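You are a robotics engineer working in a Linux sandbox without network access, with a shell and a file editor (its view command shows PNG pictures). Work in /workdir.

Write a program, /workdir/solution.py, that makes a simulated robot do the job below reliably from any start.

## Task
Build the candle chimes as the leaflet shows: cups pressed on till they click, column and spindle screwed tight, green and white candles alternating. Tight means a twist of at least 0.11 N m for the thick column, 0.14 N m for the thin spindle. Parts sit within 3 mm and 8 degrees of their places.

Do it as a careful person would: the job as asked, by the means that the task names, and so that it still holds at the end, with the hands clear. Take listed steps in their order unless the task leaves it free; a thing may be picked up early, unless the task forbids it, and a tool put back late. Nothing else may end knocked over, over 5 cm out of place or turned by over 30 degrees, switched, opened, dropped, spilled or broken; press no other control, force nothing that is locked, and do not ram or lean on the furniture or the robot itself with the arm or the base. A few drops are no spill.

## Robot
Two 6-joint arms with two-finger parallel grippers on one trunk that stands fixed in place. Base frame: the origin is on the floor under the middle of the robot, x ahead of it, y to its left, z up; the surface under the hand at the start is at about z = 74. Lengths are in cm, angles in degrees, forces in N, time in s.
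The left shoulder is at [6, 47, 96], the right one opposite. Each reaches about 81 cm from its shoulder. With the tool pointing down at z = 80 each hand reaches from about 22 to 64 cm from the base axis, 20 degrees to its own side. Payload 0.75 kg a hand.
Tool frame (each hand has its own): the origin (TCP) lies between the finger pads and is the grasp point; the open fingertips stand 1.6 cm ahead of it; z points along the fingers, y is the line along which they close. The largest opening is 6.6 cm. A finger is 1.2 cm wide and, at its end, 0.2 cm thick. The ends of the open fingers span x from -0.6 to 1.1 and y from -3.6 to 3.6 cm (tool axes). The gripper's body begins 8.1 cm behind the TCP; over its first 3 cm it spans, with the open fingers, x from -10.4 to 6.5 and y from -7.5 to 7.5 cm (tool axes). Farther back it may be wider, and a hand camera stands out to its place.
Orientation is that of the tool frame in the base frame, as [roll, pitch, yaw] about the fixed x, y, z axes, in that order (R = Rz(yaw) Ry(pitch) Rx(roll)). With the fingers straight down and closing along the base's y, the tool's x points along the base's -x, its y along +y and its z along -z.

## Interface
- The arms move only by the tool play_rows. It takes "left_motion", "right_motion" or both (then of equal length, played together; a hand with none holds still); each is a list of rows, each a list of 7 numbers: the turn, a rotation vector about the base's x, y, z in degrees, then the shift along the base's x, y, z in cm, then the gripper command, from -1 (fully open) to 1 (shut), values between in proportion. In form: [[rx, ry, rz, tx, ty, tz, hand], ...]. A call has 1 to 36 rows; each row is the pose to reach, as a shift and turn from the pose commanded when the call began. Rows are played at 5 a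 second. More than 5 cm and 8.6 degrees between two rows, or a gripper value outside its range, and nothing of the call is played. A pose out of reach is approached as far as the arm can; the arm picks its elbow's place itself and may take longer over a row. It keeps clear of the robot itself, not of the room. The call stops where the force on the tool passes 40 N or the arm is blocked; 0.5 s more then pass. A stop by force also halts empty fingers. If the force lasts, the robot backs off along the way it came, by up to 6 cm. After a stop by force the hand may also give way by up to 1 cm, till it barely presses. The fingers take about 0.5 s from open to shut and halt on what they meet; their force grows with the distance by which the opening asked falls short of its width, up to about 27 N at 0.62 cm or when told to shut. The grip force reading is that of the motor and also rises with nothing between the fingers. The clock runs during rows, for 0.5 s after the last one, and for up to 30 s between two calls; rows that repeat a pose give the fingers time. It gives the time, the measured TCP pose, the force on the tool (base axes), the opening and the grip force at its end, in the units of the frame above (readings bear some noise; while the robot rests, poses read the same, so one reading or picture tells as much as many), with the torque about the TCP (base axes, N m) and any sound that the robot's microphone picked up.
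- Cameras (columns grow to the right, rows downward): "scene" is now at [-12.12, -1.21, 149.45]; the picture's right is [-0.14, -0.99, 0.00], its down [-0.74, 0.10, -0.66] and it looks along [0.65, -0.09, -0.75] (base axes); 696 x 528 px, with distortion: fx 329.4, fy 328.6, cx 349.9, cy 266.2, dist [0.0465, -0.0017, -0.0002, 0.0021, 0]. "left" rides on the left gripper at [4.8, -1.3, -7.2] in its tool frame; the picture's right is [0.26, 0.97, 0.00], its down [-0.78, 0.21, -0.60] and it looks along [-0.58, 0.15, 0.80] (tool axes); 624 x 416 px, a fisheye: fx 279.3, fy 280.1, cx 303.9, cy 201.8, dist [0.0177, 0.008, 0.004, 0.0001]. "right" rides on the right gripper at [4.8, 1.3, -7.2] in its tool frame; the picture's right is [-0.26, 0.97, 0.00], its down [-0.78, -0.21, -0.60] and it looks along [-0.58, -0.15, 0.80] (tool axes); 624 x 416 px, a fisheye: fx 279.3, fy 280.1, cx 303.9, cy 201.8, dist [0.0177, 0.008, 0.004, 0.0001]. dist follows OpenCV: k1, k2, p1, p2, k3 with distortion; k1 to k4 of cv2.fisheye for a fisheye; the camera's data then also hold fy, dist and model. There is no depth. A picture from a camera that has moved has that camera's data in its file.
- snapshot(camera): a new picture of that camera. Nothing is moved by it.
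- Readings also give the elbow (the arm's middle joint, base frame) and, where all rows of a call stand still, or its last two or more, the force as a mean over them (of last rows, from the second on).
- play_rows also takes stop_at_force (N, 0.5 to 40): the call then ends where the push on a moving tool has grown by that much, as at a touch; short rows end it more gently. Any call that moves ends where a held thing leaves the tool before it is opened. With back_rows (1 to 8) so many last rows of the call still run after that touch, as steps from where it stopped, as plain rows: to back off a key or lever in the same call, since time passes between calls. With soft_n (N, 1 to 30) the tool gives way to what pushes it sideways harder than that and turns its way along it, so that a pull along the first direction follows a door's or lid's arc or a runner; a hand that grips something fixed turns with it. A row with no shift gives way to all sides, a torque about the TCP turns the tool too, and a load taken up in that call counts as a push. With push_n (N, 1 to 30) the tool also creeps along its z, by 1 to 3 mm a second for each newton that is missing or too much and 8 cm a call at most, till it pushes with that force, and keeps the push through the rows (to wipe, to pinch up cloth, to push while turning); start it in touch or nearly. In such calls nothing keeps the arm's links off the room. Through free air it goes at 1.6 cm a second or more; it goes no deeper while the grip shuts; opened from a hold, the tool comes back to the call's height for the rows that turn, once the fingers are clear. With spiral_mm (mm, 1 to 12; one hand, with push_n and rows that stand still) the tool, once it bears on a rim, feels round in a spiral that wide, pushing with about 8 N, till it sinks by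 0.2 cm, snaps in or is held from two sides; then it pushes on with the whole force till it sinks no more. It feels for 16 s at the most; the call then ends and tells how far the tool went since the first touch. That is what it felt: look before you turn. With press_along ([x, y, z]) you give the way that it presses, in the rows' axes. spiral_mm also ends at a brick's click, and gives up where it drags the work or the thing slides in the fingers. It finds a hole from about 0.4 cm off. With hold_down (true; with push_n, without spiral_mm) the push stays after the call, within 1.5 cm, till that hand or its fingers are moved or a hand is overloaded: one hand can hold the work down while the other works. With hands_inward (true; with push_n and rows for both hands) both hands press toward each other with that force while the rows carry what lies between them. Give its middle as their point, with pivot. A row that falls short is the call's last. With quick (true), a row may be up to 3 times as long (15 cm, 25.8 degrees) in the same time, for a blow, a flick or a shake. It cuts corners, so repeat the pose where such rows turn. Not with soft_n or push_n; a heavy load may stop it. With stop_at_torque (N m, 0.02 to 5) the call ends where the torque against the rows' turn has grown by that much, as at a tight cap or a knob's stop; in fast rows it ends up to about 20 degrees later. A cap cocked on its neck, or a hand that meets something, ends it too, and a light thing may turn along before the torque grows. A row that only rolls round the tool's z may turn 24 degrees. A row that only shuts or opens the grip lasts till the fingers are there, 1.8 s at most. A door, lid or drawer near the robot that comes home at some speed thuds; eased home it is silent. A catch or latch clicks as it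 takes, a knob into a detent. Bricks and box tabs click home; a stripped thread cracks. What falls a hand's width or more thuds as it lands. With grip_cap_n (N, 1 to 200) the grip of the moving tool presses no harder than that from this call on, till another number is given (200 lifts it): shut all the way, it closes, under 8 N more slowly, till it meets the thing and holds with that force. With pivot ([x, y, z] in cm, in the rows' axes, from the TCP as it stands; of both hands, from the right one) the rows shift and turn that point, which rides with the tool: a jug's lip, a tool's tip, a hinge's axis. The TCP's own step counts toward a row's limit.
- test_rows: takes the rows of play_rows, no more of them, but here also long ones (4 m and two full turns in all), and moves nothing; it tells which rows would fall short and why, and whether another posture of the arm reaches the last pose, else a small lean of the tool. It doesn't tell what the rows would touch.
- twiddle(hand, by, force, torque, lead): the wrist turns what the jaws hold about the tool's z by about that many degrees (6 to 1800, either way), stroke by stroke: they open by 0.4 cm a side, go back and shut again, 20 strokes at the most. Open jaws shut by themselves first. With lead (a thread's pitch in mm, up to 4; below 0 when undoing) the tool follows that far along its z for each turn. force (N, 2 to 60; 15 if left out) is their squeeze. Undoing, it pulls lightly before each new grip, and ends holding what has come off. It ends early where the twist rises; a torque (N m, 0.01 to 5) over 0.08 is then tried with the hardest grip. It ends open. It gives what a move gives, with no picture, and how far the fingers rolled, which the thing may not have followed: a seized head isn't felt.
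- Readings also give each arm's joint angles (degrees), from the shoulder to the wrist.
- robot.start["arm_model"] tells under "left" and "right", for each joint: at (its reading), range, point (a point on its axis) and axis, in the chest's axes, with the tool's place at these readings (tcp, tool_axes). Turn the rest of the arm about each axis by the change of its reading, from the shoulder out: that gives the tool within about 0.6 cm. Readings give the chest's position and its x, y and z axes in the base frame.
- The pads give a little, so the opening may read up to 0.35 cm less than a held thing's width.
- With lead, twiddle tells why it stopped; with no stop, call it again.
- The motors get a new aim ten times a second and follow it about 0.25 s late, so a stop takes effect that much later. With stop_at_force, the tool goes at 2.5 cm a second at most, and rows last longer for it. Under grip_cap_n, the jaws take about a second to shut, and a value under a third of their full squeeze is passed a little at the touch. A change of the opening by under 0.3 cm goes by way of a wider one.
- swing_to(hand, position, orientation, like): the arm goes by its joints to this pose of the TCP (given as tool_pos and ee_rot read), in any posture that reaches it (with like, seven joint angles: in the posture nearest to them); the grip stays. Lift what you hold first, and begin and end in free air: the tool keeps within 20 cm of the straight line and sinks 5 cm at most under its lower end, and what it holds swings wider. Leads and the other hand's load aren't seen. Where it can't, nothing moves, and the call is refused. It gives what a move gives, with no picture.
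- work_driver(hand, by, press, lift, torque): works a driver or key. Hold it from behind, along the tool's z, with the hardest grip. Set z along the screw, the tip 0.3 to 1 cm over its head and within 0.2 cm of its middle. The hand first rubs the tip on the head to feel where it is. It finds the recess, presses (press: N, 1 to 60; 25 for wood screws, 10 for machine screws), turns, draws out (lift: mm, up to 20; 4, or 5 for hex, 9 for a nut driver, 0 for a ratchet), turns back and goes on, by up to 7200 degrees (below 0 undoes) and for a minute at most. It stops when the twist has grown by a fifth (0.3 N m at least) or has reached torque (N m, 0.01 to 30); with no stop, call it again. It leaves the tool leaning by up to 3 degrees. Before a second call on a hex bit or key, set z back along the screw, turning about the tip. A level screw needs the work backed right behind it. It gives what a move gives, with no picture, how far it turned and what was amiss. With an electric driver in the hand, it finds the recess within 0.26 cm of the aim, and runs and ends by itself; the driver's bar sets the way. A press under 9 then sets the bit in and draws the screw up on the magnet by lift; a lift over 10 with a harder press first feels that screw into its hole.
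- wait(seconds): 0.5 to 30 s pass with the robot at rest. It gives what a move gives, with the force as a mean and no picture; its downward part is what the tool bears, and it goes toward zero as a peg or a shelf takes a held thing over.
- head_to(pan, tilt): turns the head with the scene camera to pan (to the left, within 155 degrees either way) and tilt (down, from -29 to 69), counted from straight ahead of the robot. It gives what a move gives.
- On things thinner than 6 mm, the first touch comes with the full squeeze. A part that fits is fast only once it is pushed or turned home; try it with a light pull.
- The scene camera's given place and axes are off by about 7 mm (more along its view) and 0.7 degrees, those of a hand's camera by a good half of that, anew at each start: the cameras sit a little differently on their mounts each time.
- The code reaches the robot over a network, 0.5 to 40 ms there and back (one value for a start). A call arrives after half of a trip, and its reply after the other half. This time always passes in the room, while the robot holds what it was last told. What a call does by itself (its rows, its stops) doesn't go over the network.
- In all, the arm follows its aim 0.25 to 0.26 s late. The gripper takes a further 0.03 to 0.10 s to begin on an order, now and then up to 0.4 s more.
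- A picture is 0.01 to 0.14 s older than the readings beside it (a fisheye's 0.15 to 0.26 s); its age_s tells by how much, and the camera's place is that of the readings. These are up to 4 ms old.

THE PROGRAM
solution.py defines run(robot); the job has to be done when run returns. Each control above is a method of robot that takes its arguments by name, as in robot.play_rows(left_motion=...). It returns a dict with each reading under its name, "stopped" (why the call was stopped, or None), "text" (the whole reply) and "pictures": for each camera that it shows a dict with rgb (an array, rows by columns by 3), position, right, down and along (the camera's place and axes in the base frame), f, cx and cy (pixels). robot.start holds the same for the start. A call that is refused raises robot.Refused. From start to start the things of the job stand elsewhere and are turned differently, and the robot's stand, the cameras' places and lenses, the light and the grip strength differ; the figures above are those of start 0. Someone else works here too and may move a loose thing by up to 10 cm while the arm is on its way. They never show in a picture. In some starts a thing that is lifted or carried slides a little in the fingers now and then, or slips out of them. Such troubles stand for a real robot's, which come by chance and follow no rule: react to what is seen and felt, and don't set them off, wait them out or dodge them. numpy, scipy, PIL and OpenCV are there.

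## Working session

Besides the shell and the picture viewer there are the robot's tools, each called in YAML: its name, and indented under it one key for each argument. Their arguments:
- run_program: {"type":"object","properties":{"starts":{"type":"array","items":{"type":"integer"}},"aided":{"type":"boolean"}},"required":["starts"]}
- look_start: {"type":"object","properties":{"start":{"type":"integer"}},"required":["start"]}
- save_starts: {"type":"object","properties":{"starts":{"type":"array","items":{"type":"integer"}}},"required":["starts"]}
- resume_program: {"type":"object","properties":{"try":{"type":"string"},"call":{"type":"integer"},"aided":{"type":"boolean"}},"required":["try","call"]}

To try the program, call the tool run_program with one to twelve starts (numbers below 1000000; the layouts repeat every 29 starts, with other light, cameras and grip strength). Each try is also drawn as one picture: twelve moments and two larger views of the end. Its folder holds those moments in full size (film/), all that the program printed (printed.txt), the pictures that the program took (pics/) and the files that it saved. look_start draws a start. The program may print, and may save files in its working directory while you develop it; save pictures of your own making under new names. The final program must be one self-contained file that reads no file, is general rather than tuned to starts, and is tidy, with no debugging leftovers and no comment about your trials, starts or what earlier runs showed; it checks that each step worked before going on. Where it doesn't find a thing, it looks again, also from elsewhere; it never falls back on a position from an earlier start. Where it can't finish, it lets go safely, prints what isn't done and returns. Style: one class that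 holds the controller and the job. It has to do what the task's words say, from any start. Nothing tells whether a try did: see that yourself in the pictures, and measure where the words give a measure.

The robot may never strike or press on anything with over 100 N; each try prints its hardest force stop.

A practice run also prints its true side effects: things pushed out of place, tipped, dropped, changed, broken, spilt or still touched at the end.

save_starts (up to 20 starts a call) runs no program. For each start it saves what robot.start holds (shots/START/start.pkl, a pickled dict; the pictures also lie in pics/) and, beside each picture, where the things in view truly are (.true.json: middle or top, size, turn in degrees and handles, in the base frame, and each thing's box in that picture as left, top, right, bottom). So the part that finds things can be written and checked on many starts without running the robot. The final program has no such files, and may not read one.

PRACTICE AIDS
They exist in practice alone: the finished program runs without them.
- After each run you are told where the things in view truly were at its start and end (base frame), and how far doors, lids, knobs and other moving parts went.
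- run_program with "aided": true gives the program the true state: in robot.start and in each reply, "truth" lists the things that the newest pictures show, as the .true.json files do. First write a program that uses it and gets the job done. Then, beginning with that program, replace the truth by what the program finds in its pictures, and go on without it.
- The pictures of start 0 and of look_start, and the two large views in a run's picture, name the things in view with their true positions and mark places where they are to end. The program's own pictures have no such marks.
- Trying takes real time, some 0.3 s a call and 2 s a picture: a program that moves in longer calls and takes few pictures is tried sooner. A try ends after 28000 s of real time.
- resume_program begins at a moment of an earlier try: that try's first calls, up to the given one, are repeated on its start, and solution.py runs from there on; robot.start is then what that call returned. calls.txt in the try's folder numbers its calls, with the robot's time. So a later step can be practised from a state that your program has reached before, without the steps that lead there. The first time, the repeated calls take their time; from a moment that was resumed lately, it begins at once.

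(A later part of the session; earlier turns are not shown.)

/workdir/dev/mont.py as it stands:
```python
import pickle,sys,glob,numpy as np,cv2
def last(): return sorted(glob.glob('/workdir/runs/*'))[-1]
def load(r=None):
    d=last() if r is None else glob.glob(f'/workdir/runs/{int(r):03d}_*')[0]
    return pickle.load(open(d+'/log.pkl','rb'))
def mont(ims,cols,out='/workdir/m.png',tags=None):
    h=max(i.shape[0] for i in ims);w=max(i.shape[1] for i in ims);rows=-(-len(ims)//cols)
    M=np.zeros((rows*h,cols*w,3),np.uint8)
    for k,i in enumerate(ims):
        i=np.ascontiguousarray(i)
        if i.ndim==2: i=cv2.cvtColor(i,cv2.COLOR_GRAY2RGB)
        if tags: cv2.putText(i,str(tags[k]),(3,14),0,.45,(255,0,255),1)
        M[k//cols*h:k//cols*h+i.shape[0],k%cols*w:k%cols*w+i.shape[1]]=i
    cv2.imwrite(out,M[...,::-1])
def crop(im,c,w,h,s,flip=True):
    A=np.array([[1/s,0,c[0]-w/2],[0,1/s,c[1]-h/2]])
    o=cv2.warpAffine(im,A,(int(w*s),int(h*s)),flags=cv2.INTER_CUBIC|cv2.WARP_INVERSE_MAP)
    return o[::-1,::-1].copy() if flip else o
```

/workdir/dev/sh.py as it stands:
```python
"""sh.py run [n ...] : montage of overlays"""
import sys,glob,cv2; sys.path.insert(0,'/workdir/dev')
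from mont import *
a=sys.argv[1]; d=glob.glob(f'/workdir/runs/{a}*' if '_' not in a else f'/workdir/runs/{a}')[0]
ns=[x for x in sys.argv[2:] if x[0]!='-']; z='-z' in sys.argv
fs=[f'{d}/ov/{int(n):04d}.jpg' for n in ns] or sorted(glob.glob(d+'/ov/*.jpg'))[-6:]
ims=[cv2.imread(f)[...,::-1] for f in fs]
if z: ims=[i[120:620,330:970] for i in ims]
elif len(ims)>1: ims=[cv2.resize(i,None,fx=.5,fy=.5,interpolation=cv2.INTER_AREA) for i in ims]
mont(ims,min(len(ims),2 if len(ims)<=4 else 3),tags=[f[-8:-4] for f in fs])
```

```bash
cd /workdir; cut -c1-170 runs/030*/log.txt | sed 's/\[[^]]*\]//' | head -130; python dev/sh.py 030 $(ls runs/030*/ov/*.jpg | sed 's/.*\///;s/.jpg//' | sed -n '1,2p;5p;9,11p')
```

```text
7   fit ok  sc 0.80 sur 1.8 vis 0.95 d 24  foot 1 est [ 38.15 -11.4   75.1 ] yaw 15.5 lean 0.0 | true [38.1, -11.7, 75.1] 110.0 0
7   fit ok  sc 0.78 sur 2.9 vis 0.55 d 24  bar 1 est [ 34.56 -27.45  74.93] yaw 159.5 lean 6.9 | true [35.0, -27.6, 76.0] -20.0 12
7   fit ok  sc 0.82 sur 0.6 vis 0.98 d 29  block 1 est [ 44.89 -30.55  75.72] yaw 87.0 lean 0.0
7   fit ok  sc 0.76 sur 3.9 vis 0.80 d 27  striker 1 est [ 45.2  -27.53  79.02] yaw 89.2 lean 0.6 | true [45.6, -27.9, 79.0] -9
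7   fit ok  sc 0.72 sur 0.2 vis 0.77 d 32  candle 2 est [41.65  2.66 77.6 ] yaw 85.2 lean 0.1 | true [41.5, 2.3, 77.6] -98.0 0
7   fit ok  sc 0.44 sur 1.1 vis 0.91 d 31  bell 1 est [ 51.17 -26.81  75.35] yaw 0.0 lean 0.0 | true [51.6, -27.0, 75.3] 103.0 0
9   fit ok  sc 0.78 sur 2.1 vis 0.95 d 24  foot 1 est [ 38.04 -11.11  75.1 ] yaw 18.4 lean 0.0 | true [38.1, -11.7, 75.1] 110.0 0
9   fit ok  sc 0.81 sur 0.4 vis 0.55 d 25  block 1 est [ 45.04 -30.42  75.73] yaw 87.1 lean 0.0
9   fit ok  sc 0.64 sur 0.9 vis 0.80 d 24  striker 1 est [ 45.19 -27.37  79.02] yaw 88.2 lean 1.0 | true [45.6, -27.9, 79.0] -91.0 1
9   fit ok  sc 0.79 sur 0.8 vis 0.96 d 40  rack 1 est [42.51 10.37 74.94] yaw 81.7 lean 0.0
9   fit ok  sc 0.69 sur 0.6 vis 0.77 d 33  candle 2 est [41.35  2.97 77.61] yaw 81.4 lean 0.1 | true [41.5, 2.3, 77.6] -98.0 0
9   fit ok  sc 0.39 sur 0.1 vis 0.95 d 27  bell 1 est [ 51.06 -26.43  75.35] yaw 0.0 lean 0.0 | true [51.6, -27.0, 75.3] 103.0 0
9   fit ok  sc 0.58 sur 0.3 vis 1.00 d 27  bell 2 est [ 51.25 -17.11  75.35] yaw 0.0 lean 0.0 | true [51.6, -17.6, 75.3] -87.0 0
11   fit ok  sc 0.78 sur 0.6 vis 0.95 d 24  foot 1 est [ 37.83 -10.91  75.1 ] yaw 18.7 lean 0.0 | true [38.1, -11.7, 75.1] 110.0 0
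11   fit ok  sc 0.57 sur 9.5 vis 1.00 d 26  bar 1 est [ 34.55 -26.84  75.54] yaw 158.9 lean 11.5 | true [35.0, -27.6, 76.0] -20.0 12
11   fit ok  sc 0.79 sur 0.5 vis 0.46 d 33  block 1 est [ 44.85 -30.12  75.73] yaw 87.4 lean 0.0
11   fit ok  sc 0.79 sur 0.7 vis 0.71 d 27  rest 1 est [ 31.04 -29.21  74.6 ] yaw 71.9 lean 0.0
11   fit ok  sc 0.51 sur 0.3 vis 1.00 d 32  bell 2 est [ 51.21 -17.01  75.35] yaw 0.0 lean 0.0 | true [51.6, -17.6, 75.3] -87.0 0
11   fit ok  sc 0.57 sur 2.5 vis 0.63 d 9  finger
11   fit ok  sc 0.56 sur 6.1 vis 0.66 d 10  finger
15   fit ok  sc 0.56 sur 3.4 vis 0.96 d 27  foot 1 est [ 38.52 -11.69  75.1 ] yaw 18.8 lean 0.0 | true [38.1, -11.7, 75.1] 110.0 0
15   fit ok  sc 0.89 sur 1.0 vis 0.63 d 26  rack 1 est [43.25  9.62 74.94] yaw 81.3 lean 0.0
15   fit ok  sc 0.55 sur 2.7 vis 0.42 d 37  bar 1 est [ 35.3  -27.59  75.8 ] yaw 158.9 lean 11.8 | true [35.0, -27.6, 76.0] -20.0 12
15   fit ok  sc 0.50 sur 0.3 vis 0.78 d 24  candle 2 est [42.16  2.31 77.6 ] yaw 81.4 lean 0.2 | true [41.5, 2.3, 77.6] -98.0 0
15   fit ok  sc 0.80 sur 0.3 vis 0.98 d 44  block 1 est [ 45.71 -30.94  75.73] yaw 87.7 lean 0.0
15   fit ok  sc 0.72 sur 0.4 vis 0.80 d 41  striker 1 est [ 45.94 -27.92  79.03] yaw 88.6 lean 1.1 | true [45.6, -27.9, 79.0] -91.0 1
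15   fit ok  sc 0.80 sur 0.1 vis 0.78 d 24  candle 3 est [42.94  7.23 77.6 ] yaw 81.5 lean 0.2 | true [42.1, 7.2, 77.6] -98.0 0
15   fit ok  sc 0.65 sur 0.1 vis 0.65 d 26  candle 4 est [43.68 12.16 77.6 ] yaw 81.5 lean 0.1 | true [42.8, 12.2, 77.6] -98.0 0
15   fit ok  sc 0.58 sur 0.1 vis 1.00 d 38  bell 2 est [ 52.05 -17.78  75.35] yaw 0.0 lean 0.0 | true [51.6, -17.6, 75.3] -87.0 0
17   fit ok  sc 0.53 sur 0.6 vis 0.95 d 27  foot 1 est [ 38.62 -11.69  75.1 ] yaw 18.9 lean 0.0 | true [38.1, -11.7, 75.1] 110.0 0
17   fit ok  sc 0.87 sur 0.1 vis 0.84 d 32  rack 1 est [43.33  9.66 74.93] yaw 81.6 lean 0.0
17   fit ok  sc 0.59 sur 0.1 vis 0.49 d 42  block 1 est [ 45.76 -30.99  75.73] yaw 87.6 lean 0.0
17   fit ok  sc 0.62 sur 0.1 vis 0.16 d 35  rest 1 est [ 31.92 -30.13  74.6 ] yaw 72.3 lean 0.0
17   fit ok  sc 0.47 sur 0.3 vis 0.80 d 39  striker 1 est [ 45.97 -27.97  79.03] yaw 88.7 lean 1.1 | true [45.6, -27.9, 79.0] -91.0 1
17   fit ok  sc 0.75 sur 0.1 vis 0.15 d 28  candle 2 est [42.24  2.26 77.6 ] yaw 81.6 lean 0.2 | true [41.5, 2.3, 77.6] -98.0 0
17   fit ok  sc 0.84 sur 0.2 vis 0.77 d 30  candle 3 est [42.93  7.19 77.6 ] yaw 81.6 lean 0.3 | true [42.1, 7.2, 77.6] -98.0 0
17   fit ok  sc 0.73 sur 0.6 vis 1.00 d 28  spindle 1 est [ 24.2  -23.07  78.27] yaw 0.0 lean 0.0
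17   fit ok  sc 0.71 sur 0.2 vis 0.77 d 33  candle 4 est [43.63 12.13 77.6 ] yaw 81.6 lean 0.1 | true [42.8, 12.2, 77.6] -98.0 0
17   fit ok  sc 0.67 sur 0.0 vis 1.00 d 39  bell 2 est [ 52.04 -17.82  75.35] yaw 0.0 lean 0.0 | true [51.6, -17.6, 75.3] -87.0 0
17   fit ok  sc 0.66 sur 0.4 vis 1.00 d 29  cup 3 est [33.74 14.36 75.4 ] yaw 0.0 lean 0.0 | true [33.0, 14.3, 75.4] -130.0 0
19   fit ok  sc 0.53 sur 1.9 vis 0.94 d 27  foot 1 est [ 38.51 -11.65  75.1 ] yaw 18.9 lean 0.0 | true [38.1, -11.7, 75.1] 110.0 0
19   fit ok  sc 0.82 sur 3.9 vis 0.25 d 20  rack 1 est [43.12  9.63 74.94] yaw 81.8 lean 0.0
19   fit ok  sc 0.68 sur 9.1 vis 0.79 d 20  candle 2 est [42.01  2.2  77.62] yaw 81.6 lean 0.2 | true [41.5, 2.3, 77.6] -98.0 0
19   fit ok  sc 0.69 sur 2.0 vis 1.00 d 39  bar 1 est [ 35.16 -27.56  75.95] yaw 158.7 lean 12.3 | true [35.0, -27.6, 76.0] -20.0 12
19   fit ok  sc 0.76 sur 0.2 vis 0.98 d 44  block 1 est [ 45.59 -30.97  75.73] yaw 87.8 lean 0.0
19   fit ok  sc 0.70 sur 0.1 vis 0.80 d 41  striker 1 est [ 45.77 -27.94  79.03] yaw 88.8 lean 1.1 | true [45.6, -27.9, 79.0] -91.0 1
19   fit ok  sc 0.63 sur 0.2 vis 0.70 d 43  rest 1 est [ 31.79 -30.14  74.6 ] yaw 72.4 lean 0.0
19   fit ok  sc 0.67 sur 0.0 vis 0.77 d 35  bell 2 est [ 51.86 -17.79  75.35] yaw 0.0 lean 0.0 | true [51.6, -17.6, 75.3] -87.0 0
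19   fit ok  sc 0.51 sur 0.1 vis 1.00 d 42  bell 1 est [ 51.73 -27.14  75.35] yaw 0.0 lean 0.0 | true [51.6, -27.0, 75.3] 103.0 0
19   fit ok  sc 0.74 sur 0.3 vis 1.00 d 24  cup 4 est [52.08  7.65 75.4 ] yaw 0.0 lean 0.0 | true [51.5, 7.9, 75.4] -64.0 0
19   fit ok  sc 0.53 sur 4.1 vis 0.65 d 10  finger
19   fit ok  sc 0.39 sur 6.2 vis 0.64 d 9  finger
21   fit BAD sc 0.26 sur 0.3 vis 0.12 d 40  foot 1 est [ 38.14 -11.64  75.1 ] yaw 19.4 lean 0.0 | true [38.1, -11.7, 75.1] 110.0 0
21   fit ok  sc 0.76 sur 0.7 vis 0.45 d 26  rack 1 est [42.69  9.66 74.94] yaw 82.0 lean 0.0
21   fit ok  sc 0.81 sur 0.1 vis 0.78 d 25  candle 4 est [43.04 12.16 77.6 ] yaw 81.9 lean 0.0 | true [42.8, 12.2, 77.6] -98.0 0
21   fit ok  sc 0.71 sur 0.1 vis 0.78 d 23  candle 1 est [43.74 17.09 77.6 ] yaw 82.0 lean 0.2 | true [43.5, 17.1, 77.6] -98.0 0
21   fit ok  sc 0.85 sur 0.4 vis 1.00 d 23  cup 3 est [33.27 14.29 75.4 ] yaw 0.0 lean 0.0 | true [33.0, 14.3, 75.4] -130.0 0
21   fit ok  sc 0.71 sur 0.6 vis 1.00 d 31  cup 4 est [51.79  7.8  75.4 ] yaw 0.0 lean 0.0 | true [51.5, 7.9, 75.4] -64.0 0
23   fit ok  sc 0.90 sur 1.2 vis 0.55 d 28  rack 1 est [42.87  9.6  74.94] yaw 81.8 lean 0.0
23   fit ok  sc 0.74 sur 1.4 vis 0.29 d 23  candle 1 est [44.04 16.98 77.59] yaw 81.7 lean 0.1 | true [43.5, 17.1, 77.6] -98.0 0
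23   fit ok  sc 0.79 sur 0.4 vis 0.41 d 26  candle 4 est [43.31 12.05 77.61] yaw 81.7 lean 0.1 | true [42.8, 12.2, 77.6] -98.0 0
23   fit ok  sc 0.69 sur 0.3 vis 1.00 d 24  column 1 est [58.75 23.19 77.8 ] yaw 0.0 lean 0.0 | true [58.1, 23.5, 77.8] 0.0 0
23   fit ok  sc 0.70 sur 0.2 vis 1.00 d 29  cup 4 est [51.96  7.69 75.4 ] yaw 0.0 lean 0.0 | true [51.5, 7.9, 75.4] -64.0 0
25   fit ok  sc 0.54 sur 0.8 vis 1.00 d 40  foot 1 est [ 38.33 -11.7   75.1 ] yaw 19.1 lean 0.0 | true [38.1, -11.7, 75.1] 110.0 0
25   fit ok  sc 0.85 sur 0.1 vis 0.51 d 33  rack 1 est [42.94  9.57 74.94] yaw 81.7 lean 0.0
25   fit ok  sc 0.82 sur 0.3 vis 0.77 d 34  candle 1 est [44.03 17.   77.59] yaw 81.7 lean 0.1 | true [43.5, 17.1, 77.6] -98.0 0
25   fit ok  sc 0.45 sur 0.3 vis 0.33 d 34  candle 2 est [41.88  2.17 77.62] yaw 81.7 lean 0.2 | true [41.5, 2.3, 77.6] -98.0 0
25   fit ok  sc 0.71 sur 0.1 vis 1.00 d 27  cup 3 est [33.49 14.23 75.4 ] yaw 0.0 lean 0.0 | true [33.0, 14.3, 75.4] -130.0 0
25   fit ok  sc 0.67 sur 0.5 vis 1.00 d 24  cup 2 est [23.36  5.4  75.4 ] yaw 0.0 lean 0.0 | true [22.9, 5.3, 75.4] -133.0 0
28   fit BAD sc 0.03 sur 2.4 vis 1.00 d 24  cup 1 est [24.93 60.48 75.4 ] yaw 0.0 lean 0.0 | true [33.0, 14.3, 75.4] -130.0 0
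30   fit BAD sc 0.10 sur 0.2 vis 1.00 d 24  cup 1 est [24.93 60.48 75.4 ] yaw 0.0 lean 0.0 | true [33.0, 14.3, 75.4] -130.0 0
34   fit BAD sc 0.22 sur 3.2 vis 1.00 d 24  cup 1 est [24.27 54.03 75.4 ] yaw 0.0 lean 0.0 | true [33.0, 14.3, 75.4] -130.0 0
35   >> 
```

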